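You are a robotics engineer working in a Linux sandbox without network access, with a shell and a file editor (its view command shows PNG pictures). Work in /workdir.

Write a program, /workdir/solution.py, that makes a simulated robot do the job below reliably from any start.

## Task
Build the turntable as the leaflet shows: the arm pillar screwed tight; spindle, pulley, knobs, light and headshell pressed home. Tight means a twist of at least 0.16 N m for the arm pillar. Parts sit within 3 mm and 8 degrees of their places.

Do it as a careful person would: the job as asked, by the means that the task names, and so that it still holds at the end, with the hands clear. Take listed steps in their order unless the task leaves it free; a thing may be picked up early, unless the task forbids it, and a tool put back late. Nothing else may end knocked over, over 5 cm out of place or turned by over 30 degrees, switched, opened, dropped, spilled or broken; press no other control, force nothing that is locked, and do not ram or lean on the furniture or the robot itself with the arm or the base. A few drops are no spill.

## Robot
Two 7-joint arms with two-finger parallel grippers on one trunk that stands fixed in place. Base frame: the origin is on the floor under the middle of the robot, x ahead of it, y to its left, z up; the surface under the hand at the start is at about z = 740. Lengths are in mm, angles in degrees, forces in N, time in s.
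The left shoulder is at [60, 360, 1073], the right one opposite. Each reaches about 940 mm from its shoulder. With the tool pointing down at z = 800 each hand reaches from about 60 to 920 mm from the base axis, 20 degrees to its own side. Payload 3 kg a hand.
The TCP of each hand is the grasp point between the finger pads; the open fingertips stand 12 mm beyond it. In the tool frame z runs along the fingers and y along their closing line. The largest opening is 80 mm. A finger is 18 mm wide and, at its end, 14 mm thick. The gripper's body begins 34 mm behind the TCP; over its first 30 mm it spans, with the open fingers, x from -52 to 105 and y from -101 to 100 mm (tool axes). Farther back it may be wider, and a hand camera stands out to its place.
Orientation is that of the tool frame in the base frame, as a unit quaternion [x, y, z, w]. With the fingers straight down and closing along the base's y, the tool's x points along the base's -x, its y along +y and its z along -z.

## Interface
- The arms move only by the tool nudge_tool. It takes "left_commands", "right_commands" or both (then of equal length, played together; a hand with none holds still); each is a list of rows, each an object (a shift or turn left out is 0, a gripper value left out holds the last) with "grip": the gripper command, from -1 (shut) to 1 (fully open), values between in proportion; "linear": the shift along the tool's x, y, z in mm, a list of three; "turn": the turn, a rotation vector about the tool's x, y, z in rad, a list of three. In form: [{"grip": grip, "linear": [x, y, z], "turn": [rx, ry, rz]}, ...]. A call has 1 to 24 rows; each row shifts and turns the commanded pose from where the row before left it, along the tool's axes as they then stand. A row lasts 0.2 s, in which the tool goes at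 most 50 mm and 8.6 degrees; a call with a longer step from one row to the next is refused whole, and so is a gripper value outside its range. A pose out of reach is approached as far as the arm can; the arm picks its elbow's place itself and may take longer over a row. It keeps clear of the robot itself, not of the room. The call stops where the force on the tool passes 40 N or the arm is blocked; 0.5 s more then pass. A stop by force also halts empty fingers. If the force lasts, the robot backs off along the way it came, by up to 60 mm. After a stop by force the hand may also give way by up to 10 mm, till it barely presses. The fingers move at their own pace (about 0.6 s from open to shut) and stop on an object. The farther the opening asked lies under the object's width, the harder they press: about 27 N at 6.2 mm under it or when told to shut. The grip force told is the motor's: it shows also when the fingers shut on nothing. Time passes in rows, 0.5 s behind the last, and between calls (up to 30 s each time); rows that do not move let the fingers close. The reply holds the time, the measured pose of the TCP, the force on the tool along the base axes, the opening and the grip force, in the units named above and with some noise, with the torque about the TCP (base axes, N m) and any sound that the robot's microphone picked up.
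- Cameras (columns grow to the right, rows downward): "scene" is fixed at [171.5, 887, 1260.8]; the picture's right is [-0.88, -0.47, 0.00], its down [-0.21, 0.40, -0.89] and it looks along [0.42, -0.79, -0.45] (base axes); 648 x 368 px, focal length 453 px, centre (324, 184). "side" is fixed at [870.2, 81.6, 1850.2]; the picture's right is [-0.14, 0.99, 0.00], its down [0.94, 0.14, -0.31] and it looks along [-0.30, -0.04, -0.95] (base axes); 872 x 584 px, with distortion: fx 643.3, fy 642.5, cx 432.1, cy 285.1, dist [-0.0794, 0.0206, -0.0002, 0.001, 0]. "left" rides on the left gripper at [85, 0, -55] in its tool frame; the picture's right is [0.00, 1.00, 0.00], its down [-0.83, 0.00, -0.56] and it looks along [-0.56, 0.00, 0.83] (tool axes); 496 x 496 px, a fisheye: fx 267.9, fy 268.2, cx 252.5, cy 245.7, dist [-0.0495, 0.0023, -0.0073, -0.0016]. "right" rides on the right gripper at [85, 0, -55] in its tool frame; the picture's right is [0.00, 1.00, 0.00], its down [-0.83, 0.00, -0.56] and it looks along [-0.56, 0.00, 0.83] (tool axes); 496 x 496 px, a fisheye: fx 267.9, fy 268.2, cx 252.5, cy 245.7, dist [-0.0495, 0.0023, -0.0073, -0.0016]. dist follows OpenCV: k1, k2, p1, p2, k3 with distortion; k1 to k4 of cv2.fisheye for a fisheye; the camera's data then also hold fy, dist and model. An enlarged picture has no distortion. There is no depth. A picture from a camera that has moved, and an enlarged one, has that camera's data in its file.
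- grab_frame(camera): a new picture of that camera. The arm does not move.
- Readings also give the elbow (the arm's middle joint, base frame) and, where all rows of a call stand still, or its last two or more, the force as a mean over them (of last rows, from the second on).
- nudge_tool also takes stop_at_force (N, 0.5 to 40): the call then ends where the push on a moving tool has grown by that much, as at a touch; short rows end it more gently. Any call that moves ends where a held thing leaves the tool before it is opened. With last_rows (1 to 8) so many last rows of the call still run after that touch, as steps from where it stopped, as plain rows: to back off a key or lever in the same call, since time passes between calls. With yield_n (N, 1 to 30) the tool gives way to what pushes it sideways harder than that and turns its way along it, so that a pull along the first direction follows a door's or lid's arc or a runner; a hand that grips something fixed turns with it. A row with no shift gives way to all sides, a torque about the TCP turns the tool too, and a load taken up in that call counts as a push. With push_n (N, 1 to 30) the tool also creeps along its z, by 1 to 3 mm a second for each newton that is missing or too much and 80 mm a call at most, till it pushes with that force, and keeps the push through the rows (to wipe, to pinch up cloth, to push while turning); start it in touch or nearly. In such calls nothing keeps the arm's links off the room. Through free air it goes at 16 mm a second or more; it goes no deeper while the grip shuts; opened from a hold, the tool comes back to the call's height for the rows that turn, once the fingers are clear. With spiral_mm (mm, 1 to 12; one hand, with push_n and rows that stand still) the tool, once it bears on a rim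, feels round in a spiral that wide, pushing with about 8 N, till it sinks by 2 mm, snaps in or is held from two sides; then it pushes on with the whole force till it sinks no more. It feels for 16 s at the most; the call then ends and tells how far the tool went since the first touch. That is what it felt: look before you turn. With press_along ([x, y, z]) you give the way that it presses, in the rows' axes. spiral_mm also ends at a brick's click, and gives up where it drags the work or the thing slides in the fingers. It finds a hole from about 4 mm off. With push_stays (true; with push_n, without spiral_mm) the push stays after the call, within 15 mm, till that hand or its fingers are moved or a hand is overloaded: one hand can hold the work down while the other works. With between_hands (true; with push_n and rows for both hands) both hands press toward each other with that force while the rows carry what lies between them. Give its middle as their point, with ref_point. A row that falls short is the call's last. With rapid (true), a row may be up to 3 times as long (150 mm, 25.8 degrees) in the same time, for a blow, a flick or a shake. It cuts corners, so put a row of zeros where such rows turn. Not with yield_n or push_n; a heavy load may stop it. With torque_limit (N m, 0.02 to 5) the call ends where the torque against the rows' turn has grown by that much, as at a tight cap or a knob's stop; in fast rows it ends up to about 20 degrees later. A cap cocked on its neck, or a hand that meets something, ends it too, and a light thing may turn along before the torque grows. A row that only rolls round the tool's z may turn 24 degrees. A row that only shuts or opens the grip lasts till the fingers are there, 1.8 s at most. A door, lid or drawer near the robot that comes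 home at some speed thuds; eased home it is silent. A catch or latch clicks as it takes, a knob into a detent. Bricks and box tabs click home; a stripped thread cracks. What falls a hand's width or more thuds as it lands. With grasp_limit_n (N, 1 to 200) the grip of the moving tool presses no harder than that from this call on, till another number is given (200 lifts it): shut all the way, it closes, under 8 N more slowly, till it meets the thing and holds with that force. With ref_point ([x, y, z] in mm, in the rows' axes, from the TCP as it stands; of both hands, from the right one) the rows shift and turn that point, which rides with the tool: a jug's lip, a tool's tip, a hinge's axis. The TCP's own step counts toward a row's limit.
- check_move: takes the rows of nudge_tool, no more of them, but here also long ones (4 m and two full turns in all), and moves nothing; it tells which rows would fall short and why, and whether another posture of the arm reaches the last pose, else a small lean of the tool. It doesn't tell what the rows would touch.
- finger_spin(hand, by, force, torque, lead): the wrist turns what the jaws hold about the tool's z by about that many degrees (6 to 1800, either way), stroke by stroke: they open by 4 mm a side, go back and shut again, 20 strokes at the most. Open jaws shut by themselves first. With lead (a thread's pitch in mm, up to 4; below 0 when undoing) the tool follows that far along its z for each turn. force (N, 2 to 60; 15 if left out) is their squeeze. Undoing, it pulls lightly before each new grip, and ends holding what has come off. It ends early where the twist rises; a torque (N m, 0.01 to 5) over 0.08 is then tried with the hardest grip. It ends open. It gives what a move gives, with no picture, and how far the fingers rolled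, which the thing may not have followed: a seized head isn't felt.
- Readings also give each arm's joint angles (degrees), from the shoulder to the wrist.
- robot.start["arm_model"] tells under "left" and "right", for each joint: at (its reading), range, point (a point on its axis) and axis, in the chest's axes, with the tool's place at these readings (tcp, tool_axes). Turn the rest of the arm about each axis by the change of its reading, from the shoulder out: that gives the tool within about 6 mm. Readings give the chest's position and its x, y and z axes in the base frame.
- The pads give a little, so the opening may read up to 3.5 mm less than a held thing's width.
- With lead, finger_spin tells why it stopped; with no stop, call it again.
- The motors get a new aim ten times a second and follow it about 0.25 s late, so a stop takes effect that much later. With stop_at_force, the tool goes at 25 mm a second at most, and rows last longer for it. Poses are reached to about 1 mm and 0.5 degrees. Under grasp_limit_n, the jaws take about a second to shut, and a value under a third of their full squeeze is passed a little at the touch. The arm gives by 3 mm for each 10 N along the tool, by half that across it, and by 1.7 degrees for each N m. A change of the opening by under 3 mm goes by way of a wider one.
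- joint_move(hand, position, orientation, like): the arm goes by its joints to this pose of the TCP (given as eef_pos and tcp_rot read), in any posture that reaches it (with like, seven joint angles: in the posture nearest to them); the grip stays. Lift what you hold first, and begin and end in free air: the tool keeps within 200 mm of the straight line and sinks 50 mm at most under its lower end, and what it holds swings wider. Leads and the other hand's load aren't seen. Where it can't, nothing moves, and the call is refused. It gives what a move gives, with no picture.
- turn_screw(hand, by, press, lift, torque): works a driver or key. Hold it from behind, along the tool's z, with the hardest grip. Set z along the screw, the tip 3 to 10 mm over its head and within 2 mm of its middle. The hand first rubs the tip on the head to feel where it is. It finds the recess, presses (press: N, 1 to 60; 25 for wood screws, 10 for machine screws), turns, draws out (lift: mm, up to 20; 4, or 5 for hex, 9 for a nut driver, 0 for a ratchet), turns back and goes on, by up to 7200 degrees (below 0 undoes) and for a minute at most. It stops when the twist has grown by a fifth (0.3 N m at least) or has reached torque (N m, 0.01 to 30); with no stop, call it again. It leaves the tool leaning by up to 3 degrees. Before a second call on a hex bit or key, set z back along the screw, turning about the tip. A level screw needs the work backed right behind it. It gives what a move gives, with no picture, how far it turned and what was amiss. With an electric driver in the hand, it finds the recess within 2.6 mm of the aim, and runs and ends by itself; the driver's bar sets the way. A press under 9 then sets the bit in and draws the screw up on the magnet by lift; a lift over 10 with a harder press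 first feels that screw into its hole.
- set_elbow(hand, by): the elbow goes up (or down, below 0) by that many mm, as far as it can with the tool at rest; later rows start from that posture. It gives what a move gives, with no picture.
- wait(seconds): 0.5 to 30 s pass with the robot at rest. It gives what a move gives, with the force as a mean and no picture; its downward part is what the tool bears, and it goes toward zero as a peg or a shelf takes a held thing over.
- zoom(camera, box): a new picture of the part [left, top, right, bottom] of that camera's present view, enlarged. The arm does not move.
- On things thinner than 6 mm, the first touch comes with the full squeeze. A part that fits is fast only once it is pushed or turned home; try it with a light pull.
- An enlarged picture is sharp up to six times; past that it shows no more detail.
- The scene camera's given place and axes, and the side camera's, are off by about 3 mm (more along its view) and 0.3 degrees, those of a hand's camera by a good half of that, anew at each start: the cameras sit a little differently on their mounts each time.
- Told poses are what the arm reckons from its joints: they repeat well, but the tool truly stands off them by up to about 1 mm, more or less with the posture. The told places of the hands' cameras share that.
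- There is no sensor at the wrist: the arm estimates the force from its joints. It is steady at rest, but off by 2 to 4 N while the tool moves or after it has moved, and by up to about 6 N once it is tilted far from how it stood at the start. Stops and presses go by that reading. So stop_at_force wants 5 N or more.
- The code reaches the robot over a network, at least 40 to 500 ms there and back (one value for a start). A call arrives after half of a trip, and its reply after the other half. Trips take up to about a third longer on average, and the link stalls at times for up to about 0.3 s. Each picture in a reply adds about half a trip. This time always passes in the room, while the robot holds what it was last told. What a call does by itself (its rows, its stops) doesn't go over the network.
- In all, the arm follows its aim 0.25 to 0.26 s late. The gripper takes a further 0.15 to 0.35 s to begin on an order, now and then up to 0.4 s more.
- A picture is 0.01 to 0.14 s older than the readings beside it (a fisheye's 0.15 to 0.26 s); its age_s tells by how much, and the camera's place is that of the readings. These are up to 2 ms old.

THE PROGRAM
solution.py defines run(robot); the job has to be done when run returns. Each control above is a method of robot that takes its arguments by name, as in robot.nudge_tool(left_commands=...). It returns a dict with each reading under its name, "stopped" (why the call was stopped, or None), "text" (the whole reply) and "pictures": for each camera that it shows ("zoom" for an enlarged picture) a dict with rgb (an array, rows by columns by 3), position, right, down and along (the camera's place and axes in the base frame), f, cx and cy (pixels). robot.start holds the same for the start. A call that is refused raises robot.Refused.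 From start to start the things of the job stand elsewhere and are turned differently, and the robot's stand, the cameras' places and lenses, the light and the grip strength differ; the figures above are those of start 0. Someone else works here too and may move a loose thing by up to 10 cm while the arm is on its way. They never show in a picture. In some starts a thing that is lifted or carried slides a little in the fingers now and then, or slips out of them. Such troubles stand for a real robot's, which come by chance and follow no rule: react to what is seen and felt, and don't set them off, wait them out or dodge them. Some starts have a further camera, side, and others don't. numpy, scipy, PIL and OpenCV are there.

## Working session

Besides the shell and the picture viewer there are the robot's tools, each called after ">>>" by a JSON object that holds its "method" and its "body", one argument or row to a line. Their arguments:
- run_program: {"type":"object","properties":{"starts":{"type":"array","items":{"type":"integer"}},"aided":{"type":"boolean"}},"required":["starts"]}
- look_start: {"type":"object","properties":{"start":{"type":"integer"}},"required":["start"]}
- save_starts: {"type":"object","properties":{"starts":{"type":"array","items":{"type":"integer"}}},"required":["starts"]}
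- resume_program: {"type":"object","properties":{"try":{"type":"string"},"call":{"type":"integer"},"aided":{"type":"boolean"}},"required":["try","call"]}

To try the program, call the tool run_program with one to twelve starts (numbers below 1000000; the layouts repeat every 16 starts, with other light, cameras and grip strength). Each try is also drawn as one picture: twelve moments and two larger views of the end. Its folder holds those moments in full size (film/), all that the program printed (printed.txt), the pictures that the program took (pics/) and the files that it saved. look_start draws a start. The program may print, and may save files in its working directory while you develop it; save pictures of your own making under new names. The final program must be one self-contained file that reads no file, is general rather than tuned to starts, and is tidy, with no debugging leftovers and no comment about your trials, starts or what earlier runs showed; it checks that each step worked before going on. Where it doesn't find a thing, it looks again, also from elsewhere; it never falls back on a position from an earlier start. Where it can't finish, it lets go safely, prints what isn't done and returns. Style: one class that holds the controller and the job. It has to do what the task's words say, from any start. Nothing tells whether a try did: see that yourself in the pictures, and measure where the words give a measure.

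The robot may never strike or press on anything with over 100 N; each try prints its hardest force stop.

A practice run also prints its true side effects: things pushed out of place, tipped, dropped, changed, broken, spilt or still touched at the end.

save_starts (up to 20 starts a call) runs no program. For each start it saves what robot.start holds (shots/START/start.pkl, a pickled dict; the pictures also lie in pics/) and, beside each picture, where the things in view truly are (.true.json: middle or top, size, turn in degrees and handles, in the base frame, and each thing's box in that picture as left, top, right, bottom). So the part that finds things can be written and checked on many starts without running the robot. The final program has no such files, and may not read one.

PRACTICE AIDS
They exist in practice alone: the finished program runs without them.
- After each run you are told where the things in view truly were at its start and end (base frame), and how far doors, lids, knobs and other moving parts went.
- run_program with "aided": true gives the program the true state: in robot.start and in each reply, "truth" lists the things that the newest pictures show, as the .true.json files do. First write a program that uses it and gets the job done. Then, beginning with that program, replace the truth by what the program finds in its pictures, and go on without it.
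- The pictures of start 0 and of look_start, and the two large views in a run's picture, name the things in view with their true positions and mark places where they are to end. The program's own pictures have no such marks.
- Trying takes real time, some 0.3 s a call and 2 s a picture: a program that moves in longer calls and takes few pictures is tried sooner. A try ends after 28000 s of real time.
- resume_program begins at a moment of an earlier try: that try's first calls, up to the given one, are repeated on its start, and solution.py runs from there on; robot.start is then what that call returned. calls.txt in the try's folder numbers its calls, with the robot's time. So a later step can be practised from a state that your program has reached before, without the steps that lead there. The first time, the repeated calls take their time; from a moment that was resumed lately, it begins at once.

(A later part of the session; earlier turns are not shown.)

```bash
cd /workdir && cat dev/p4_ctl.py dev/p5_find.py
```

```text
# ---------------------------------------------------------------- the robot and the job

class Setback(Exception):
    """A step did not go as planned."""


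class Missing(Setback):
    """A thing is not where it was believed to be."""


class TurntableBuilder:
    """Drives both arms and builds the turntable."""

    def __init__(self, robot):
        self.robot = robot
        self.state = dict(robot.start)
        self.lens = {hand: robot.start["pictures"][hand] for hand in SIDES}
        self.posture = {hand: robot.start[hand + "_joint angles"] for hand in SIDES}
        chest = pose(robot.start["chest position"], np.transpose(robot.start["chest axes"]))
        self.shoulder = {hand: apply(chest, robot.start["arm_model"][hand]["point"][1]) for hand in SIDES}
        self.camera_error = {hand: np.zeros(3) for hand in SIDES}
        self.place = {}
        self.leaflets = []
        self.table_points = []
        self.surveys = 0
        self.views = []
        self.doubtful = set()
        self.last_known = {}
        self.awkward = []
        self.fitted = []
        self.held = None
        self.latched = False

    # ------------------------------------------------------------ readings and motion

    def call(self, control, **arguments):
        """Use a control of the robot, and keep its readings and what was heard."""
        try:
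            reply = getattr(self.robot, control)(**arguments)
        except self.robot.Refused as refusal:
            raise Setback(f"{control} was refused: {refusal}") from None
        self.state.update(reply)
        for sound in re.findall("snap|pop", str(reply.get("heard"))):
            self.latched = sound == "snap"
        return reply

    def tool(self, hand):
        return pose(self.state[hand + "_eef_pos"], Rotation.from_quat(self.state[hand + "_tcp_rot"]).as_matrix())

    def opening(self, hand):
        return self.state[hand + "_grip_width"]

    def force(self, hand):
        return np.array(self.state[hand + "_ft_force"], float)

    def wrist_turn(self, hand, tool):
        """The last joint's angle for a pose, counted from the middle of its range."""
        x, y, _ = (self.shoulder[hand] - tool[:3, 3]) @ tool[:3, :3]
        return wrap(SIDES[hand] * math.degrees(math.atan2(y, x)) + 45)

    def stretch(self, hand, tool):
        """The distance from the shoulder to the wrist for a pose."""
        x, y, z = (self.shoulder[hand] - tool[:3, 3]) @ tool[:3, :3]
        return math.hypot(math.hypot(x, y) - 88, z + 207)

    def askew(self, hand):
        """Whether an arm's elbow has swung out."""
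        return abs(self.state[hand + "_joint angles"][2]) > 30

    def coordinates(self, hand, tool):
        """Position and angles of a pose, with the yaw unwrapped to the span that the wrist can sweep."""
        x, y, _ = tool[:3, 3] - self.shoulder[hand]
        about = math.degrees(math.atan2(y, x)) + SIDES[hand] * (self.wrist_turn(hand, tool) - 45)
        yaw, tilt, roll = hand_angles(tool)
        return np.r_[tool[:3, 3], about + wrap(yaw - about), tilt, roll]

    def path(self, hand, route, pace, eased=False):
        """Poses at most `pace` mm apart from the present one through those of a route."""
        poses = [self.tool(hand)]
        for goal in route:
            start, end = self.coordinates(hand, poses[-1]), self.coordinates(hand, goal)
            need = max(norm((end - start)[:3]) / pace, norm((end - start)[3:]) / np.clip(pace / 3, 2, 8), 1e-3)
            weights = np.ones(math.ceil(need))
            if eased and need > 1:
                weights = np.r_[0.3, 0.7, weights[1:], 0.7, 0.3]
            for x, y, z, *angles in start + np.outer(np.cumsum(weights) / weights.sum(), end - start):
                poses.append(hand_pose((x, y, z), *angles))
        return poses

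    def nudge(self, hand, rows, **options):
        """Play some rows; returns why they were stopped, or None. A part that leaves the hand is a setback."""
        stopped = None
        for first in range(0, len(rows), 24):
            stopped = self.call("nudge_tool", **{hand + "_commands": rows[first:first + 24]}, **options)["stopped"]
            if self.holds(hand) and not self.fills(hand, self.held.width):
                self.last_known[self.held.name] = self.in_hand()[:3, 3]
                lost, self.held = self.held, None
                self.grip(hand, lost.opening)
                raise Missing(f"the {lost.name} has slipped from the {hand} hand")
            if stopped:
                break
        return stopped

    def move(self, hand, *route, pace=45.0, **options):
        """Move through free air."""
        poses = self.path(hand, route, pace, eased=True)
        stopped = self.nudge(hand, [row(inv(a) @ b) for a, b in zip(poses, poses[1:])], **options)
        if not stopped and max(gap(self.tool(hand), route[-1])) > 1.6:
            stopped = self.nudge(hand, [{}] * 3)
        if stopped or max(gap(self.tool(hand), route[-1])) > 5:
            self.awkward.append(route[-1])
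            raise Setback(f"the {hand} hand did not get where it should: {stopped or 'it fell short'}")

    def settle(self, hand, goal):
        """Take up what the arm fell short of a pose."""
        for _ in range(3):
            if max(gap(self.tool(hand), goal)) > 0.3:
                self.move(hand, goal, pace=12)

    def slide(self, hand, offset, pace=5.0, **options):
        """Shift the hand by an offset in the base frame and let it come to rest; returns why it stopped, or None."""
        count = max(1, math.ceil(norm(offset) / pace))
        step = row(pose(offset @ self.tool(hand)[:3, :3] / count))
        return self.nudge(hand, [step] * count + [{}, {}], **options)

    def grip(self, hand, opening):
        self.nudge(hand, [{"grip": float(np.clip(opening / 40 - 1, -1, 1))}])

    def holds(self, hand):
        return self.held is not None and self.held.hand == hand

    def fills(self, hand, width):
        """Whether the opening of a hand is that of a grasp on something of a width."""
        return -4 < self.opening(hand) - width < 2.5

    def load(self, hand):
        """A cloud of points over what a hand holds, in the tool frame."""
        return apply(self.held.pose, CLOUDS[self.held.name]) if self.holds(hand) else np.zeros((0, 3))

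    def in_hand(self):
        """The pose of the held part in the base frame."""
        return self.tool(self.held.hand) @ self.held.pose

    # ------------------------------------------------------------ what is known of the table

    def solids(self, *left_out):
        """The solids of all known things but some, in the base frame."""
        return [s for name, where in self.place.items() if name not in left_out for s in moved(SHAPES[name], where)]

    def leaflet_cloud(self):
        """A cloud of points over the leaflets and the wall behind them."""
        cloud = np.vstack([np.zeros((0, 3))] + [apply(where, LEAFLET_STAND) for where in self.leaflets])
        return np.vstack([cloud, WALL + (cloud[:, 0].max(initial=1010) + 8, 0, 0)])

    def cloud(self, *left_out):
        """A cloud of points over all known things but some and the leaflets, in the base frame."""
        clouds = [apply(where, CLOUDS[name]) for name, where in self.place.items() if name not in left_out]
        return np.vstack([np.zeros((0, 3))] + clouds)

    def assembly(self):
        """The plinth with all that is fitted, in the plinth's frame."""
        return PLINTH + [s for name in self.fitted for s in moved(PARTS[name].shape, PARTS[name].seat)]

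    def set_plinth(self, where):
        self.place["plinth"] = where
        for name in self.fitted:
            self.place[name] = where @ PARTS[name].seat

    # ------------------------------------------------------------ seeing

    def look(self, hand, point, radius):
        """An enlarged picture from a hand's camera of a ball round a point."""
        lens = self.lens[hand]
        local = CAMERA_AXES @ (apply(inv(self.tool(hand)), point) - CAMERA_AT)
        angle = math.atan2(norm(local[:2]), local[2])
        bent = angle * np.polyval([*lens["dist"][::-1], 1], angle ** 2)
        middle = np.array([lens["cx"], lens["cy"]]) + lens["f"] * bent * unit(local[:2])
        half = max(30.0, lens["f"] * math.atan2(radius, norm(local)))
        size = np.array(lens["rgb"].shape[1::-1])
        middle = np.clip(middle, 20, size - 20)
        corners = np.r_[np.maximum(middle - half, 0), np.minimum(middle + half, size)]
        picture = self.call("zoom", camera=hand, box=[int(c) for c in corners])["pictures"]["zoom"]
        axes = np.array([picture["right"], picture["down"], picture["along"]])
        rotation = Rotation.from_matrix(axes.T @ CAMERA_AXES).as_matrix()
        tool = pose(picture["position"] - rotation @ CAMERA_AT, rotation)
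        return Data(rgb=picture["rgb"], eye=apply(tool, CAMERA_AT + self.camera_error[hand]), axes=axes,
                    focal=picture["f"], centre=np.array([picture["cx"], picture["cy"]]), tensor=None, tool=tool,
                    screens=moved(fingers(self.opening(hand)) + [PALM], tool))

    def look_at(self, hand, name, where, margin):
        middle, radius = bounds(name, where)
        return self.look(hand, middle, radius + margin)

    def look_past(self, hand, point, radius):
        """A picture in which the held part counts as something in the way."""
        view = self.look(hand, point, radius)
        if self.holds(hand):
            view.screens += moved(SHAPES[self.held.name], self.in_hand())
        return view

    def calibrate(self, hand):
        """Find how the hand's camera truly sits, from where it sees its own pads."""
        self.grip(hand, 40)
        self.nudge(hand, [{}])
        view = self.look(hand, self.tool(hand)[:3, 3], 38)
        view.screens = []
        pads = pad_edges(self.opening(hand))
        seen = search([view], pads, [view.tool], 4.5, 0.5, np.arange(-5, 5.1, 0.5))
        seen, share = refine([view], pads, seen, (3, 3, 3, 0.01, 0.01, 0.01), prior=view.tool)
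        if share > 0.6:
            self.camera_error[hand] = -apply(inv(view.tool), seen[:3, 3])
        self.grip(hand, 80)

    # ------------------------------------------------------------ finding things

    def scan(self, hand, point):
        """Two pictures of the table round a point, from above the leaflets."""
        for tilt in (-25, -15, 0, 10, 20):
            tool = hand_pose((0, 0, OVERHEAD + self.load(hand)[:, 2].max(initial=0)), 0, tilt)
            eye, along = apply(tool, CAMERA_AT), tool[:3, :3] @ CAMERA_ALONG
            tool[:2, 3] = point - (eye + along * (TABLE - eye[2]) / along[2])[:2]
            if self.stretch(hand, tool) < 690:
                break
        with contextlib.suppress(Setback):
            self.travel(hand, tool)
        return [self.look_past(hand, apply(self.tool(hand), CAMERA_AT + 350 * CAMERA_ALONG + (0, aside, 0)), 165)
                for aside in (-115, 115)]

    def survey(self):
        """Look over the whole table, each time from other standpoints, and find all that is not in a hand."""
        shift = np.array([(0, 0), (55, -45), (-50, 50)][self.surveys % 3])
        self.surveys += 1
        self.views = []
        for hand, points in SURVEY.items():
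            self.make_ready(hand)
            for point in points:
                self.views += self.scan(hand, point + shift)
        self.identify(self.views)

    def identify(self, views):
        """Find the large things in the pictures of a survey, and then the parts between them."""
        coarse = map_area(views, (200, -640), (1130, 1100), 2.5)
        before, self.place, self.leaflets = self.place, {}, []
        for score, where in self.sightings(coarse, "leaflet", TABLE, np.eye(4), range(-140, -40, 2), 30):
            beside = [apply(inv(other), where[:3, 3]) for other in self.leaflets]
            if score > 0.6 and not any(abs(x) < 400 and -60 < y < 200 for x, y, _ in beside):
                self.leaflets.append(where)
        for name, shape, top in (("plinth", self.assembly(), PLINTH_HEIGHT), ("holder", HOLDER, HOLDER_HEIGHT)):
            guesses = candidates(coarse, SHAPES[name][:1], upright(0, 0, TABLE + top), range(0, 180, 2),
                                 self.ground(coarse) == TABLE, 3)
            score, where = max((self.judge(views, name, shape, spun(guess, angle))
                                for guess in guesses for angle in (0, 180)), key=itemgetter(0), default=(0, None))
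            if score > 0.3:
                self.place[name] = where
        if "plinth" not in self.place:
            raise Missing("the plinth is not to be seen")
        self.set_plinth(self.place["plinth"])
        fine, found = map_area(views, *TABLE_AREA), []
        for name, part in PARTS.items():
            if name not in self.fitted and not (self.held and self.held.name == name):
                if name in IN_HOLDER and "holder" in self.place:
                    found.append((*self.judge(views, name, part.shape, self.place["holder"] @ IN_HOLDER[name]), name))
                yaws = range(0, 360 // len(part.turns), 12) if part.turns else (0,)
                found += [(*sighting, name) for sighting in self.sightings(fine, name, TABLE, np.eye(4), yaws, 12)]
        self.doubtful = set(PARTS)
        for score, where, name in sorted(found, key=itemgetter(0), reverse=True):
            if score > 0.25 and name not in self.place and not self.taken(name, where):
                self.place[name] = where
                self.last_known.setdefault(name, where[:3, 3])
                if score > 0.45:
                    self.doubtful.remove(name)
        for name in before.keys() & PARTS.keys() - self.place.keys():
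            self.place[name] = before[name]
        self.table_points += [where[:2, 3] for where in self.place.values()]

    def ground(self, area):
        """The height of the open level face in each cell of a map; 0 where something stands."""
        things = [(apply(where, LEAFLET_STAND), 0) for where in self.leaflets]
        things += [(apply(where, CLOUDS[name]), where[2, 3] + LEVEL_FACES[name] if name in LEVEL_FACES else 0)
                   for name, where in self.place.items()]
        heights = np.full(area.size, TABLE)
        for cloud, height in sorted(things, key=lambda thing: thing[0][:, 2].max()):
            cells = np.round((cloud[:, 1::-1] - area.corner[::-1]) / area.step).astype(np.int32)
            cv2.fillConvexPoly(heights, cv2.convexHull(cells), float(height))
        return heights

    def sightings(self, area, name, height, resting, yaws, count):
        """Scored poses at which a thing may rest on the faces at a height."""
        shape = SHAPES[name]
        guesses = candidates(area, shape, shifted(resting, UP * height), yaws, self.ground(area) == height, count)
        found = sorted((self.judge(area.views, name, shape, g) for g in guesses), key=itemgetter(0), reverse=True)
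        if name in PARTS and len(yaws) > 1:
            found += [self.judge(area.views, name, shape, swung(where, bounds(name, where)[0], turn("z", angle)))
                      for _, where in found[:2] for angle in (90, 180, 270)]
        return found

    def seek(self, name, views, low, high, count):
        """Scored poses at which a part may be between two corners, however and on whatever it has come to rest."""
        part, plinth, radius = PARTS[name], self.place["plinth"], bounds(name, np.eye(4))[1]
        guesses = [plinth @ shifted(part.seat, -out * part.way) for out in np.arange(0, min(part.entry, 16), 2)]
        if name in IN_HOLDER and "holder" in self.place:
            guesses.append(self.place["holder"] @ IN_HOLDER[name])
        found = [self.judge(views, name, part.shape, guess) for guess in guesses
                 if ((low < guess[:2, 3]) & (guess[:2, 3] < high)).all()]
        coarse = map_area(views, low, high, 5)
        heights = self.ground(coarse)
        for height in np.unique(heights[heights > 0]):
            spots = coarse.corner + coarse.step * np.argwhere(heights == height)
            area = map_area(views, spots.min(0) - radius - 5, spots.max(0) + radius + 5)
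            for resting in resting_poses(name):
                yaws = np.arange(0, 360, min(300 / radius, 12)) if part.turns or lying(resting) else (0,)
                found += [(score * (0.92 if toppled(resting) else 1), where)
                          for score, where in self.sightings(area, name, height, resting, yaws, count)]
        return sorted((s for s in found if not self.taken(name, s[1])), key=itemgetter(0), reverse=True)

    def inspect(self, name, point):
        """Look closely at a spot from two sides; returns how well a part is seen there, and its pose."""
        radius, views = bounds(name, np.eye(4))[1], []
        hand, standpoints = self.standpoints(point, 125 + 1.5 * radius)
        self.make_ready(hand)
        self.grip(hand, 80)
        for tool in standpoints:
            self.travel(hand, tool)
            views.append(self.look(hand, point, radius + 22))
        found = self.seek(name, views, point[:2] - 15, point[:2] + 15, 3) or [(0.0, None)]
        if 0.13 < found[0][0] < CERTAIN and np.ptp(CLOUDS[name][:, 2]) > 50:
            found += self.propped(name, views, next((w for _, w in found if lying(w)), found[0][1]))
        return max(found, key=itemgetter(0))

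    def propped(self, name, views, guess):
        """Scored poses of a long part along the line of a guess, with one end raised on something."""
        middle, screens, found = bounds(name, guess)[0], self.solids(name), []
        heading = math.degrees(math.atan2(guess[1, 2], guess[0, 2]))
        for end, roll, lean in itertools.product((0, 180), (0, 90) if PARTS[name].turns else (0,), range(40, 141, 20)):
            where = pose(middle, turn("z", heading + end) @ turn("y", lean) @ turn("z", roll))
            where = shifted(where, middle - bounds(name, where)[0])
            for step, reach, swing in ((3, 27, 7), (1, 3, 3)):
                guesses = [swung(where, bounds(name, where)[0], turn("zyz", (-heading, dip, heading + yaw)))
                           for yaw, dip in itertools.product((-swing, 0, swing), repeat=2)]
                where = search(views, SHAPES[name], guesses, reach, step, step * np.arange(-4, 5), 3, screens)
            score, where = self.judge(views, name, SHAPES[name], where, resting=False)
            cloud = apply(where, CLOUDS[name])
            if cloud[:, 2].min() > TABLE - 3 and all(inside(solid, cloud, 2.0).mean() < 0.1 for solid in screens):
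                found.append((0.75 * score, where))
        return found

    def likely_spots(self, name):
        """Where to look for a part: where it is believed to be, then where the last survey shows its like."""
        if name in self.place:
            yield bounds(name, self.place.pop(name))[0]
        near = self.last_known.get(name, self.place["plinth"][:3, 3])
        for reach, count in ((220, 3), (1500, 4)):
            corners = np.clip([near[:2] - reach, near[:2] + reach], *TABLE_AREA)
            found = [(score / math.hypot(1, norm(where[:3, 3] - near) / 150), bounds(name, where)[0])
                     for score, where in self.seek(name, self.views, *corners, 10) if score > 0.1]
            spots = []
            for _, spot in sorted(found, key=itemgetter(0), reverse=True):
                if all(norm(spot - other) > 20 for other in spots):
                    spots.append(spot)
            yield from spots[:count]

    def locate(self, name):
        """Make sure where and how a part lies, by close looks at the likeliest spots."""
        best, seen = (0.0, None), []
        for spot in self.likely_spots(name):
            if all(norm(spot - other) > 15 for other in seen):
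                seen.append(spot)
                with contextlib.suppress(Setback):
                    best = max(best, self.inspect(name, spot), key=itemgetter(0))
            if best[0] > CERTAIN:
                break
        if best[0] < LIKELY:
            raise Missing(f"the {name} is not to be seen")
        self.place[name], self.last_known[name] = best[1], best[1][:3, 3]
        self.doubtful.remove(name)

    def judge(self, views, name, shape, guess, resting=True):
        """Fit a thing near a guess; returns how well its outline and colour agree with the pictures, and its pose."""
        middle, radius = bounds(name, guess)
        if radius < 70:
            views, spacing, window = best_views(views, middle, radius, 3), 1.5, 1.5
        else:
            marks = apply(guess, CLOUDS[name][::20])
            views, spacing, window = [v for v in views if in_picture(v, project(v, marks)).mean() > 0.15], 5, 3
        if not views:
            return 0.0, guess
        screens = [solid for where in self.leaflets for solid in moved(LEAFLET_BOARD, where)]
        screens += self.solids(name) if name in PARTS else []
        turning = 0.01 if name in PARTS and not PARTS[name].turns and not lying(guess) else 5
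        spread = (4, 4, 0.3, 0.1, 0.1, turning) if resting else (4, 4, 4, 5, 5, 5)
        where, share = refine(views, shape, guess, spread, window=window, spacing=spacing, screens=screens)
        if resting:
            where[2, 3] = np.clip(where[2, 3], guess[2, 3] - 0.7, guess[2, 3] + 0.7)
        if name == "arm rest":
            share /= ARM_REST_EDGES
        if name in HOLLOW and lean_of(where) > 160:
            share *= 0.5 + refine(views, shape[-1:], where, [0.1] * 6, screens=screens)[1]
        seen = colour_of(views, where, CLOUDS[name], screens + moved(shape[len(SHAPES[name]):], where))
        colours = np.linspace(COLOURS[name], WHITE if name == "headshell" and toppled(where) else COLOURS[name], 5)
        if norm(views[0].eye - middle) < 240:
            colours = np.vstack([colours, colours - HAND_SHADOW])
        return share * math.exp(-0.5 * norm((seen - colours) / COLOUR_SPREAD, axis=1).min() ** 2), where

    def taken(self, name, where):
        """Whether a part at a pose would lie within another one."""
        cloud = apply(where, CLOUDS[name])
        return any(inside(solid, cloud, 1.0).any() for solid in self.solids("plinth", "holder")) or any(
            norm(bounds(other, at)[0] - bounds(name, where)[0]) < 14 for other, at in self.place.items())

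    # ------------------------------------------------------------ measuring

    def measure_part(self, name, views, reach):
        """Fit a loose part near where it is believed to be; it may lean on something."""
        part, where, screens = PARTS[name], self.place[name], self.solids(name)
        turning = part.turns or lying(where)
        guesses = [spun(where, angle) for angle in ((0, -3, 3, -6, 6) if turning else (0,))]
        start = search(views, part.shape, guesses, reach, max(0.5, reach / 12), screens=screens)
        (where, share), (leaning, leaning_share) = (
            refine(views, part.shape, start, (3, 3, rise, lean, lean, 3 if turning else 0.01),
                   screens=screens, spacing=part.spacing) for rise, lean in ((0.15, 0.2), (2, 4)))
        if max(share, leaning_share) < 0.25:
            raise Missing(f"the {name} is not where it was")
        self.place[name] = leaning if leaning_share > share + 0.12 else where

    def measure_held(self, spread, slid=0):
        """Fit the held part in the hand; it may have slid down by some millimetres and swung on the pads."""
        name, part = self.held.name, PARTS[self.held.name]
        view = self.look_at(self.held.hand, name, self.in_hand(), 6 + slid / 2)
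        where = view.tool @ self.held.pose
        guesses = [view.tool @ pose((0, 0, 0), turn("y", angle)) @ self.held.pose
                   for angle in sorted(range(-slid, slid + 1, 2), key=abs)]
        start = search([view], part.shape, guesses, 0 if slid else 2, 0.5, np.arange(-slid, 0.1 + slid / 4, 0.5))
        seen, _ = refine([view], part.shape, start, spread, prior=where, axes=view.tool[:3, :3], spacing=part.spacing)
        self.held.pose = inv(view.tool) @ seen

    def measure_plinth(self, hand, point):
        """Fit the plinth with all that is on it, most closely round one point."""
        where, shape = self.place["plinth"], self.assembly()
        where = upright(*where[:2, 3], TABLE + PLINTH_HEIGHT, yaw_of(where))
        wide = self.look_past(hand, apply(self.tool(hand), CAMERA_AT + 140 * CAMERA_ALONG), 105)
        near = self.look_past(hand, point, 28)
        screens = self.solids("plinth", *self.fitted)
        start = search([wide], shape, [spun(where, a) for a in (0, -1, 1)], 5, 0.6, spacing=4, screens=screens)
        start, share = refine([wide], shape, start, (3, 3, 0.05, 0.03, 0.03, 0.5), screens=screens, prior=where,
                              spacing=2.0, window=1.5)
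        if share < 0.4:
            raise Missing("the plinth is not where it was")
        if PARTS[self.held.name].sideways:
            shape, screens = moved(SHAPES["tonearm"], PARTS["tonearm"].seat), []
            across = [start @ pose((aside, 0, 0)) for aside in sorted(np.arange(-4, 4.1, 0.4), key=abs)]
            start = search([near], shape, across, 0, 0.4, spacing=0.6)
        seen, _ = refine([near], shape, start, (0.6, 0.6, 0.05, 0.01, 0.01, 0.01), screens=screens, spacing=0.6,
                         window=0.8)
        self.set_plinth(seen)

    def measure_seated(self, hand, name, seat):
        """How far a part stands out from its seat, or None where it is not seen there."""
        part, screens = PARTS[name], self.solids(name)
        view, way = self.look_at(hand, name, seat, 10), self.place["plinth"][:3, :3] @ part.way
        guesses = [shifted(seat, -out * way) for out in np.arange(-3, min(part.entry, 16) + 1, 1.0)]
        start = search([view], part.shape, guesses, 1, 1, screens=screens)
        spread = np.r_[np.where(part.way, 3, 0.5), 0.5, 0.5, 1 if part.turns else 0.01]
        seen, share = refine([view], part.shape, start, spread, axes=self.place["plinth"][:3, :3], screens=screens,
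                             spacing=part.spacing)
        return (seat[:3, 3] - seen[:3, 3]) @ way if share > 0.25 else None
```

```bash
cd /workdir && cat dev/p6_plan.py dev/p7_job.py
```

```text
    # ------------------------------------------------------------ planning

    def pose_cost(self, hand, tool, opening, cloud):
        """How awkward a pose is; infinite where it is out of reach or the hand would touch something."""
        if apply(tool, HOUSING_CORNERS)[:, 2].min() < TABLE + 5 or apply(tool, FINGERTIPS)[:, 2].min() < TABLE - 2:
            return math.inf
        stretch, wrist = self.stretch(hand, tool), self.wrist_turn(hand, tool)
        slant = 180 - lean_of(tool)
        if not 235 < stretch < 716 or abs(wrist) > 158 or slant > 66:
            return math.inf
        housing, tips = hand_clearance(tool, opening, cloud)
        if housing < 3.5 or tips < 1.0:
            return math.inf
        failures = sum(distance < 120 and angle < 20 for distance, angle in (gap(tool, a) for a in self.awkward))
        return ((wrist / 110) ** 4 + 0.3 * ((wrist - 30) / 90) ** 2 + (max(stretch - 670, 280 - stretch, 0) / 20) ** 2
                + (14 / min(housing, 25)) ** 2 + (4 / min(tips, 15)) ** 2 + (slant / 40) ** 4 + 5 * failures)

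    def plan(self, name, start, goals, holds):
        """The handiest way to bring a part to one of some poses with one grasp; it costs infinity if there is none."""
        cloud, best = np.vstack([self.cloud(name), self.leaflet_cloud()]), Data(cost=math.inf)
        starts = look_alikes(name, start)
        at_start, at_goal = (cloud[norm(cloud - where[:3, 3], axis=1) < 380] for where in (start, goals[0]))
        part, lead_in = PARTS[name], [0 * UP]
        if part.sideways and self.near_seat(name, goals[0]):
            lead_in.append(35 * UP - (part.entry + 5) * self.place["plinth"][:3, :3] @ part.way)

        def put_cost(goal):
            return max(self.pose_cost(hand, shifted(goal, offset) @ grasp.hold, letting_go(name, grasp), at_goal)
                       for offset in lead_in)

        for grasp, hand in itertools.product(holds, SIDES):
            if grasp.cost < best.cost:
                take, source = min(((self.pose_cost(hand, p @ grasp.take, grasp.opening, at_start), p)
                                    for p in starts), key=itemgetter(0))
                if grasp.cost + take < best.cost:
                    put, target = min(((put_cost(p), p) for p in goals), key=itemgetter(0))
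                    if grasp.cost + take + put < best.cost:
                        best = Data(hand=hand, grasp=grasp, source=source, target=target, cost=grasp.cost + take + put)
        return best

    def free_spots(self, name):
        """Free places on the table at which a part can be put down to be taken anew, the handiest first."""
        table = cv2.convexHull(np.array(self.table_points, np.float32))
        others = KDTree(np.vstack([self.cloud(name), self.leaflet_cloud()])[:, :2])
        spots = np.array([spot for spot in itertools.product(range(380, 800, 20), range(-400, 520, 20))
                          if cv2.pointPolygonTest(table, spot, True) >= -20])
        room = others.query(spots)[0] - bounds(name, np.eye(4))[1]
        merit = np.minimum(room, 110) - norm(spots - (560, 0), axis=1) / 10
        chosen = []
        for spot in spots[np.argsort(-merit)][room[np.argsort(-merit)] > 25]:
            if all(norm(spot - other) > 70 for other in chosen):
                chosen.append(spot)
        return [upright(*spot, TABLE) for spot in chosen[:6]]

    def next_leg(self, name):
        """The plan that takes a part to its seat, or else to a place from which it can go on; and which of the two."""
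        part, start = PARTS[name], self.place[name]
        seats = look_alikes(name, self.place["plinth"] @ part.seat)
        if toppled(start):
            return self.righting_leg(name, seats)
        best, final = self.plan(name, start, seats, grasps(name, 0 if part.fit == "screw" else 60)), True
        if best.cost > (60 if name in SLENDER else 20) and not self.near_seat(name, start):
            least = best.cost - 8
            yaws = range(0, 360 // len(part.turns), 45) if part.turns else (0,)
            spots = [spun(spot, yaw) for spot in self.free_spots(name) for yaw in yaws]
            onward = [(self.plan(name, spot, seats, grasps(name, 0)).cost, spot) for spot in spots]
            for rough in (False, True):
                if not rough or least == math.inf:
                    holds = low_grasps(name, start, False) if rough else grasps(name, 60)
                    for cost, spot in sorted(onward, key=itemgetter(0))[:6]:
                        leg = self.plan(name, start, look_alikes(name, spot), holds) if cost < least else best
                        if leg.cost + cost < least:
                            best, least, final = leg, leg.cost + cost, False
        return best, final

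    def tipping_leg(self, name, start, holds, seats, spots):
        """The plan that swings a toppled part up: a slender one straight into its seat, any other on the table."""
        slender = name in SLENDER
        best, final = self.plan(name, start, seats, holds if slender else []), True
        for spot, swing, axis in itertools.product(spots, (90,) if slender else (80, 70), level_axes(start)):
            tipped = laid(name, Rotation.from_rotvec(axis * swing, degrees=True).as_matrix() @ start[:3, :3])
            if best.cost > 25 + 35 * slender and lean_of(tipped) < lean_of(start) - 50:
                leg = self.plan(name, start, [spun(spot, yaw) @ tipped for yaw in range(0, 360, 20)],
                                [grasp for grasp in holds if abs((start @ grasp.hold)[:3, 1] @ axis) > 0.9])
                if leg.cost + 30 * slender < best.cost:
                    best, final = leg, False
        return best, final

    def righting_leg(self, name, seats):
        """Tip a toppled part up; where it lies badly for that, first lay it on a free spot."""
        start, spots = self.place[name], self.free_spots(name)
        holds = low_grasps(name, start, True)
        best, final = self.tipping_leg(name, start, holds, seats, spots[:2])
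        if best.cost > 40:
            any_holds = sorted(holds + low_grasps(name, start, False), key=lambda grasp: grasp.cost)
            foot = math.degrees(math.atan2(-start[1, 2], -start[0, 2]))
            for spot, yaw in itertools.product(spots, (0, 180, 90, -90)):
                relay = spot @ laid(name, turn("z", yaw - foot) @ start[:3, :3])
                leg = self.plan(name, start, [relay], any_holds)
                if leg.cost < math.inf and self.tipping_leg(name, relay, holds, seats, [spot])[0].cost < best.cost - 15:
                    return leg, False
        return best, final

    def resting_place(self):
        """Where the held part can best be set down again."""
        held, cloud = self.held, np.vstack([self.cloud(), self.leaflet_cloud()])
        turned = laid(held.name, held.source[:3, :3])
        spots = [spun(spot, yaw) @ turned for spot in self.free_spots(held.name) for yaw in range(0, 360, 30)]
        return min([held.source] + spots, key=lambda spot: 3 * (spot is not held.source)
                   + self.pose_cost(held.hand, self.tool_for(spot), held.opening, cloud))

    def near_seat(self, name, where):
        """Whether a part at a pose is already on its way into its seat."""
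        part = PARTS[name]
        off = apply(inv(self.place["plinth"]), where[:3, 3]) - part.seat[:3, 3]
        return -part.entry + 2 < off @ part.way < 4 and norm(np.cross(off, part.way)) < 3.5

    def standpoints(self, point, distance):
        """A hand and two poses from which its camera sees a point from different sides."""
        cloud, options = np.vstack([self.cloud(), self.leaflet_cloud()]), []
        blinds = self.solids() + [solid for where in self.leaflets for solid in moved(LEAFLET_BOARD, where)]
        for hand, yaw, tilt, far in itertools.product(SIDES, range(0, 360, 20), (-20, 0, 15), (0, 50)):
            tool = hand_pose(point, yaw, tilt) @ pose(-CAMERA_AT - (distance + far) * CAMERA_ALONG)
            covered = hidden(point[None] + UP * 3, apply(tool, CAMERA_AT), blinds)[0]
            cost = self.pose_cost(hand, tool @ pose((0, 0, 15)), 80, cloud) + 20 * covered + abs(tilt) / 10 + far / 10
            options.append((cost, hand, yaw, tool))
        cost, hand, yaw, first = min(options, key=itemgetter(0))
        if cost == math.inf:
            raise Setback("a spot cannot be looked at")
        others = [(cost + 10 * (abs(wrap(way - yaw)) < 70), tool) for cost, side, way, tool in options if side == hand]
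        return hand, [first, min(others, key=itemgetter(0))[1]]

    def safe_height(self, hand, poses):
        """The height of the TCP at which a hand and its load pass over all but the leaflets along some poses."""
        cloud, height = self.cloud(), TABLE
        aside = KDTree([p[:2, 3] for p in poses]).query(cloud[:, :2])[0]
        for points in (np.vstack([self.load(hand), (0, 55, 15), (0, -55, 15)]), HOUSING_CORNERS):
            width = min(norm(points, axis=1).max(), 125) + 20
            drop = max(-(points @ p[2, :3]).min() for p in poses)
            height = max(height, cloud[aside < width, 2].max(initial=TABLE) + drop + 18)
        return height

    def way_over(self, hand, goal):
        """A route that rises, crosses over everything and comes down to a pose.

        It bends toward the robot where it would meet a leaflet or go out of reach.
        """
        start, leaflets, load = self.tool(hand), self.leaflet_cloud(), self.load(hand)[::7]
        tree, farthest = KDTree(leaflets), max(self.stretch(hand, start), self.stretch(hand, goal), 712) + 3
        for front in (math.inf, 720, 640, 560, 480, 400):
            corners = [start, *(shifted(p, (front - p[0, 3], 0, 0)) for p in (start, goal) if p[0, 3] > front), goal]
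            height = max(self.safe_height(hand, self.path(hand, corners[1:], 20)), start[2, 3], goal[2, 3])
            route = [shifted(p, UP * (height - p[2, 3])) for p in corners]
            poses = self.path(hand, route, 20)
            room = [min(*hand_clearance(p, self.opening(hand), leaflets), tree.query(apply(p, load))[0].min(initial=99))
                    for p in poses]
            if min(room) >= min(room[0], room[-1], 15) - 1 and max(self.stretch(hand, p) for p in poses) < farthest:
                return route + [goal]
        height = max(OVERHEAD + load[:, 2].max(initial=0), start[2, 3], goal[2, 3])
        return [shifted(p, UP * (height - p[2, 3])) for p in (start, goal)] + [goal]

    def travel(self, hand, goal):
        self.move(hand, *self.way_over(hand, goal), pace=20 if self.holds(hand) else 45)

    def park(self, hand):
        """Take a hand out of the way, and bring an empty arm's elbow back up."""
        goal = hand_pose((380, 540 * SIDES[hand], OVERHEAD), 0)
        try:
            if max(gap(self.tool(hand), goal)) > 20:
                self.travel(hand, goal)
        finally:
            if self.askew(hand) and not self.holds(hand) and self.tool(hand)[2, 3] > OVERHEAD - 20:
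                self.call("joint_move", hand=hand, position=goal[:3, 3].tolist(), like=list(self.posture[hand]),
                          orientation=Rotation.from_matrix(goal[:3, :3]).as_quat().tolist())

    def make_ready(self, hand):
        """Give a hand room to work."""
        self.park(OTHER[hand])
        if self.askew(hand) and not self.holds(hand):
            self.park(hand)

    def viewpoint(self, hand, above, point):
        """A pose near `above` from which the held part and the fingers hide least of what lies round a point."""
        marks = apply(self.place["plinth"], skin(self.assembly()[1:], 2.5))
        marks = np.vstack([marks[norm(marks - point, axis=1) < 9], point])
        blinds = fingers(self.opening(hand)) + moved(SHAPES[self.held.name], self.held.pose)
        heading, options = turn("z", hand_angles(above)[0]), []
        cloud = np.vstack([self.cloud(), self.leaflet_cloud()])
        for offset in itertools.product((0, 30, 60, 120), (0, -28, 28), (0, 30)):
            tool = shifted(above, heading @ offset)
            if not any(offset) or (self.pose_cost(hand, tool, 0, cloud) < math.inf
                                   and KDTree(cloud).query(apply(tool, self.load(hand)[::7]))[0].min() > 10):
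                lost = hidden(marks, apply(tool, CAMERA_AT), moved(blinds, tool)).mean()
                options.append((lost + norm(offset) / 300, tool))
        return min(options, key=itemgetter(0))[1]

    # ------------------------------------------------------------ handling parts

    def pick(self, name, plan):
        """Measure a part from close by, grasp it and check the hold."""
        part, hand, grasp = PARTS[name], plan.hand, plan.grasp
        self.make_ready(hand)
        self.place[name] = plan.source
        self.grip(hand, grasp.opening)
        tips = apply(plan.source @ grasp.take, FINGERTIPS)
        top, views = apply(plan.source, part.cloud)[:, 2].max() - tips[:, 2].min(), []
        for rise, reach in ((top + 45, 7), (top + 8, 2)):
            above = shifted(self.place[name] @ grasp.take, UP * rise)
            if views:
                self.move(hand, above)
            else:
                self.travel(hand, above)
            views.append(self.look_at(hand, name, self.place[name], reach + 3))
            self.measure_part(name, views, reach)
        goal = self.place[name] @ grasp.take
        self.settle(hand, shifted(goal, UP * rise))
        try:
            self.move(hand, goal, pace=6, stop_at_force=7)
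        except Setback:
            raise Missing(f"the hand met something on its way down to the {name}") from None
        self.settle(hand, goal)
        self.measure_part(name, [self.look_at(hand, name, self.place[name], 6)], 2)
        self.grip(hand, 0)
        width = grasp.width if grasp.firm else np.clip(self.opening(hand), 7, grasp.width + 4)
        if not self.fills(hand, width):
            self.grip(hand, grasp.opening)
            raise Missing(f"the {name} is not in the hand")
        off = inv(self.tool(hand)) @ goal
        off[1, 3] = 0
        self.held = Data(name=name, hand=hand, pose=off @ inv(grasp.hold), width=width, tries=0,
                         opening=letting_go(name, grasp), source=self.place.pop(name))
        self.measure_held((1.0, 0.3, 0.1, 0.3, 0.5, 1.5 if part.turns else 0.01))

    def tool_for(self, where, offset=(0, 0, 0)):
        """The pose of the hand that brings the held part to a pose, shifted by an offset."""
        return shifted(where, offset) @ inv(self.held.pose)

    def line_up(self, seat):
        """Bring the held part before its seat, given in the plinth's frame."""
        part, hand = PARTS[self.held.name], self.held.hand

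        def before_seat(rise):
            return self.tool_for(self.place["plinth"] @ shifted(seat, -(part.entry + 5) * part.way), UP * rise)

        mouth = apply(self.place["plinth"], part.mouth)
        self.travel(hand, self.viewpoint(hand, before_seat(35), mouth))
        self.measure_plinth(hand, mouth)
        self.measure_held(SLIDING, 10)
        self.travel(hand, before_seat(35))
        self.move(hand, before_seat(0), pace=6, stop_at_force=7)
        self.settle(hand, before_seat(0))

    def advance(self, hand, home, way, limit, beyond, entry=0.0, rim_limit=math.inf):
        """Feel toward a pose in short steps until the push reaches a limit; returns how far off it is then."""
        self.slide(hand, 0 * way)
        at_rest = self.force(hand)
        for _ in range(60):
            off = home[:3, 3] - self.tool(hand)[:3, 3]
            left, push = off @ way, (at_rest - self.force(hand)) @ way
            if push > min(limit, 5 if self.latched else rim_limit if left > 0.65 * entry else limit):
                break
            free = push < 3 and 7 < left < entry - 3
            steer = 0.6 * (off - left * way) * (push < 2 and left > entry - 1)
            if left < 0.5 - beyond or self.slide(hand, way * min(4.0 if free else 1.5, left + beyond) + steer):
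                break
        if push > 2:
            self.slide(hand, -way * (push - 1) / STIFFNESS)
        return left

    def insert(self, seat):
        """Lower the held part home, feeling round for the opening where it bears on the rim."""
        name, hand, part = self.held.name, self.held.hand, PARTS[self.held.name]
        home, limit = self.tool_for(self.place["plinth"] @ seat), 15 if part.fit == "press" else 7
        left = self.advance(hand, home, -UP, limit, 5, part.entry)
        if left > (7.5 if part.fit == "screw" else 3) and not self.latched:
            self.nudge(hand, [{}, {}], push_n=8, spiral_mm=3.5, press_along=(-self.tool(hand)[2, :3]).tolist())
            left = self.advance(hand, home, -UP, limit, 5)
        if not self.latched and left > part.entry - 4:
            self.slide(hand, UP * (part.entry + 5 - left))
            raise Setback(f"the {name} does not go in")

    def insert_sideways(self, seat):
        """Slide the held part home. The plinth gives way to a hard push, so back off from the rim and aim anew."""
        name, hand, part = self.held.name, self.held.hand, PARTS[self.held.name]
        plinth, snaps = self.place["plinth"], part.fit == "press"
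        way = plinth[:3, :3] @ part.way
        for aside, rise in ((0, 0), (0, -1.1), (0, 1.1), (1.1, 0), (-1.1, 0), (0, -2.2), (0, 2.2)):
            home = self.tool_for(plinth @ shifted(seat, (aside, 0, rise)))
            left = self.advance(hand, home, way, 10 if snaps else 7, 3.5 * snaps, part.entry, rim_limit=4.5)
            if self.latched or (left < 2 and not snaps):
                return
            self.slide(hand, -way * (part.entry + 6 - left))
            if left < 0.65 * part.entry:
                break
        raise Setback(f"the {name} does not go in")

    def screw_tight(self, hand):
        """Turn the pillar down its stud; returns whether the twist came to well over what is asked."""
        before, wrist, twist = self.tool(hand), self.state[hand + "_joint angles"][6], 0.0
        for _ in range(4):
            stopped = self.call("finger_spin", hand=hand, by=1800, force=20, torque=TWIST, lead=1.25)["stopped"] or ""
            told = re.search(r"([\d.]+) N m", stopped)
            twist = TWIST if "torque asked for" in stopped else float(told.group(1)) if told else 0.0
            if twist >= 0.2:
                break
        wound = SIDES[hand] * (self.state[hand + "_joint angles"][6] - wrist)
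        wound += wrap(hand_angles(self.tool(hand))[0] - hand_angles(before)[0] - wound)
        self.nudge(hand, [{"turn": [0, 0, math.radians(wound) / 24]}] * 24)
        return twist >= 0.2

    def release(self, where):
        """Let the held part go where it is and lift the hand clear; returns False for a pillar that is not tight."""
        held, self.held = self.held, None
        self.place[held.name], self.last_known[held.name] = where, where[:3, 3]
        tight = True
        if PARTS[held.name].fit == "screw" and self.near_seat(held.name, where):
            tight = self.screw_tight(held.hand)
        self.grip(held.hand, held.opening)
        self.move(held.hand, shifted(self.tool(held.hand), UP * 45), pace=10)
        return tight

    def put_down(self, where):
        """Set the held part down, away from its seat."""
        hand = self.held.hand
        self.travel(hand, self.tool_for(where, UP * 30))
        self.measure_held(SLIDING, 10)
        self.move(hand, self.tool_for(where, UP * 16), pace=6, stop_at_force=7)
        self.advance(hand, self.tool_for(where), -UP, 4, 6)
        self.doubtful.add(self.held.name)
        self.release(where)

    def press_on(self, name, hand):
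        """Press a part home from above with the shut fingertips."""
        top = self.place[name] @ pose((0, 0, PARTS[name].cloud[:, 2].max()))
        home = hand_pose(top[:3, 3] + UP * 9, hand_angles(self.tool(hand))[0])
        self.travel(hand, shifted(home, UP * (PARTS[name].entry + 8)))
        self.grip(hand, 0)
        self.advance(hand, home, -UP, 25, 6, PARTS[name].entry + 8)
        self.move(hand, shifted(self.tool(hand), UP * 45), pace=10)
        self.grip(hand, PARTS[name].opening)

    def fit_held(self):
        """Fit the held part to the plinth and check that it sits."""
        name, hand, seat, part = self.held.name, self.held.hand, self.held.seat, PARTS[self.held.name]
        if not self.near_seat(name, self.in_hand()):
            self.line_up(seat)
        self.latched = False
        (self.insert_sideways if part.sideways else self.insert)(seat)
        if not self.release(self.place["plinth"] @ seat):
            raise Missing(f"the {name} does not get tight")
        out = self.measure_seated(hand, name, self.place[name])
        if out is not None and not part.sideways and not self.latched and (out > 2.5 or part.fit == "press"):
            self.press_on(name, hand)
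            out = self.measure_seated(hand, name, self.place[name])
        if self.latched and (out is None or out < 4):
            out = 0
        if out is None or out > 2.5:
            raise Missing(f"the {name} does not sit in its seat")
        self.fitted.append(name)

    # ------------------------------------------------------------ the job

    def install(self, name):
        """Do the next thing that brings a part nearer to its seat."""
        if self.held:
            self.held.tries += 1
            if self.held.tries > 3:
                self.put_down(self.resting_place())
            else:
                self.fit_held()
            return
        if name in self.doubtful:
            self.locate(name)
        plan, final = self.next_leg(name)
        if plan.cost == math.inf:
            raise Missing(f"there is no way to take the {name} to its seat")
        self.pick(name, plan)
        self.held.seat = inv(self.place["plinth"]) @ plan.target
        if not final:
            self.held.tries = math.inf
            self.put_down(plan.target)

    def build(self):
        """Fit the parts in the leaflet's order; after a setback look again and try anew."""
        for hand in SIDES:
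            self.calibrate(hand)
        lost = True
        for name in PARTS:
            setbacks = 0
            for _ in range(30):
                try:
                    if lost:
                        self.survey()
                        self.doubtful.update([name] if setbacks else [])
                        lost = False
                    self.install(name)
                except Setback as setback:
                    print(f"Setback: {setback}.")
                    setbacks, lost = setbacks + 1, lost or isinstance(setback, Missing)
                if name in self.fitted or setbacks > 11:
                    break
            if name not in self.fitted:
                return

    def finish(self):
        """Set down what is still held, take the hands clear and tell what is not done."""
        for last_try in (False, False, True):
            with contextlib.suppress(Setback):
                if self.held and last_try:
                    self.slide(self.held.hand, UP * (TABLE - self.in_hand()[2, 3]), stop_at_force=6)
                    self.release(self.in_hand())
                elif self.held:
                    self.put_down(self.resting_place())
                for hand in SIDES:
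                    self.park(hand)
        undone = [name for name in PARTS if name not in self.fitted]
        print("Not fitted: " + ", ".join(undone) + "." if undone else "The turntable is built.")

    def run(self):
        try:
            self.build()
        finally:
            self.finish()
```

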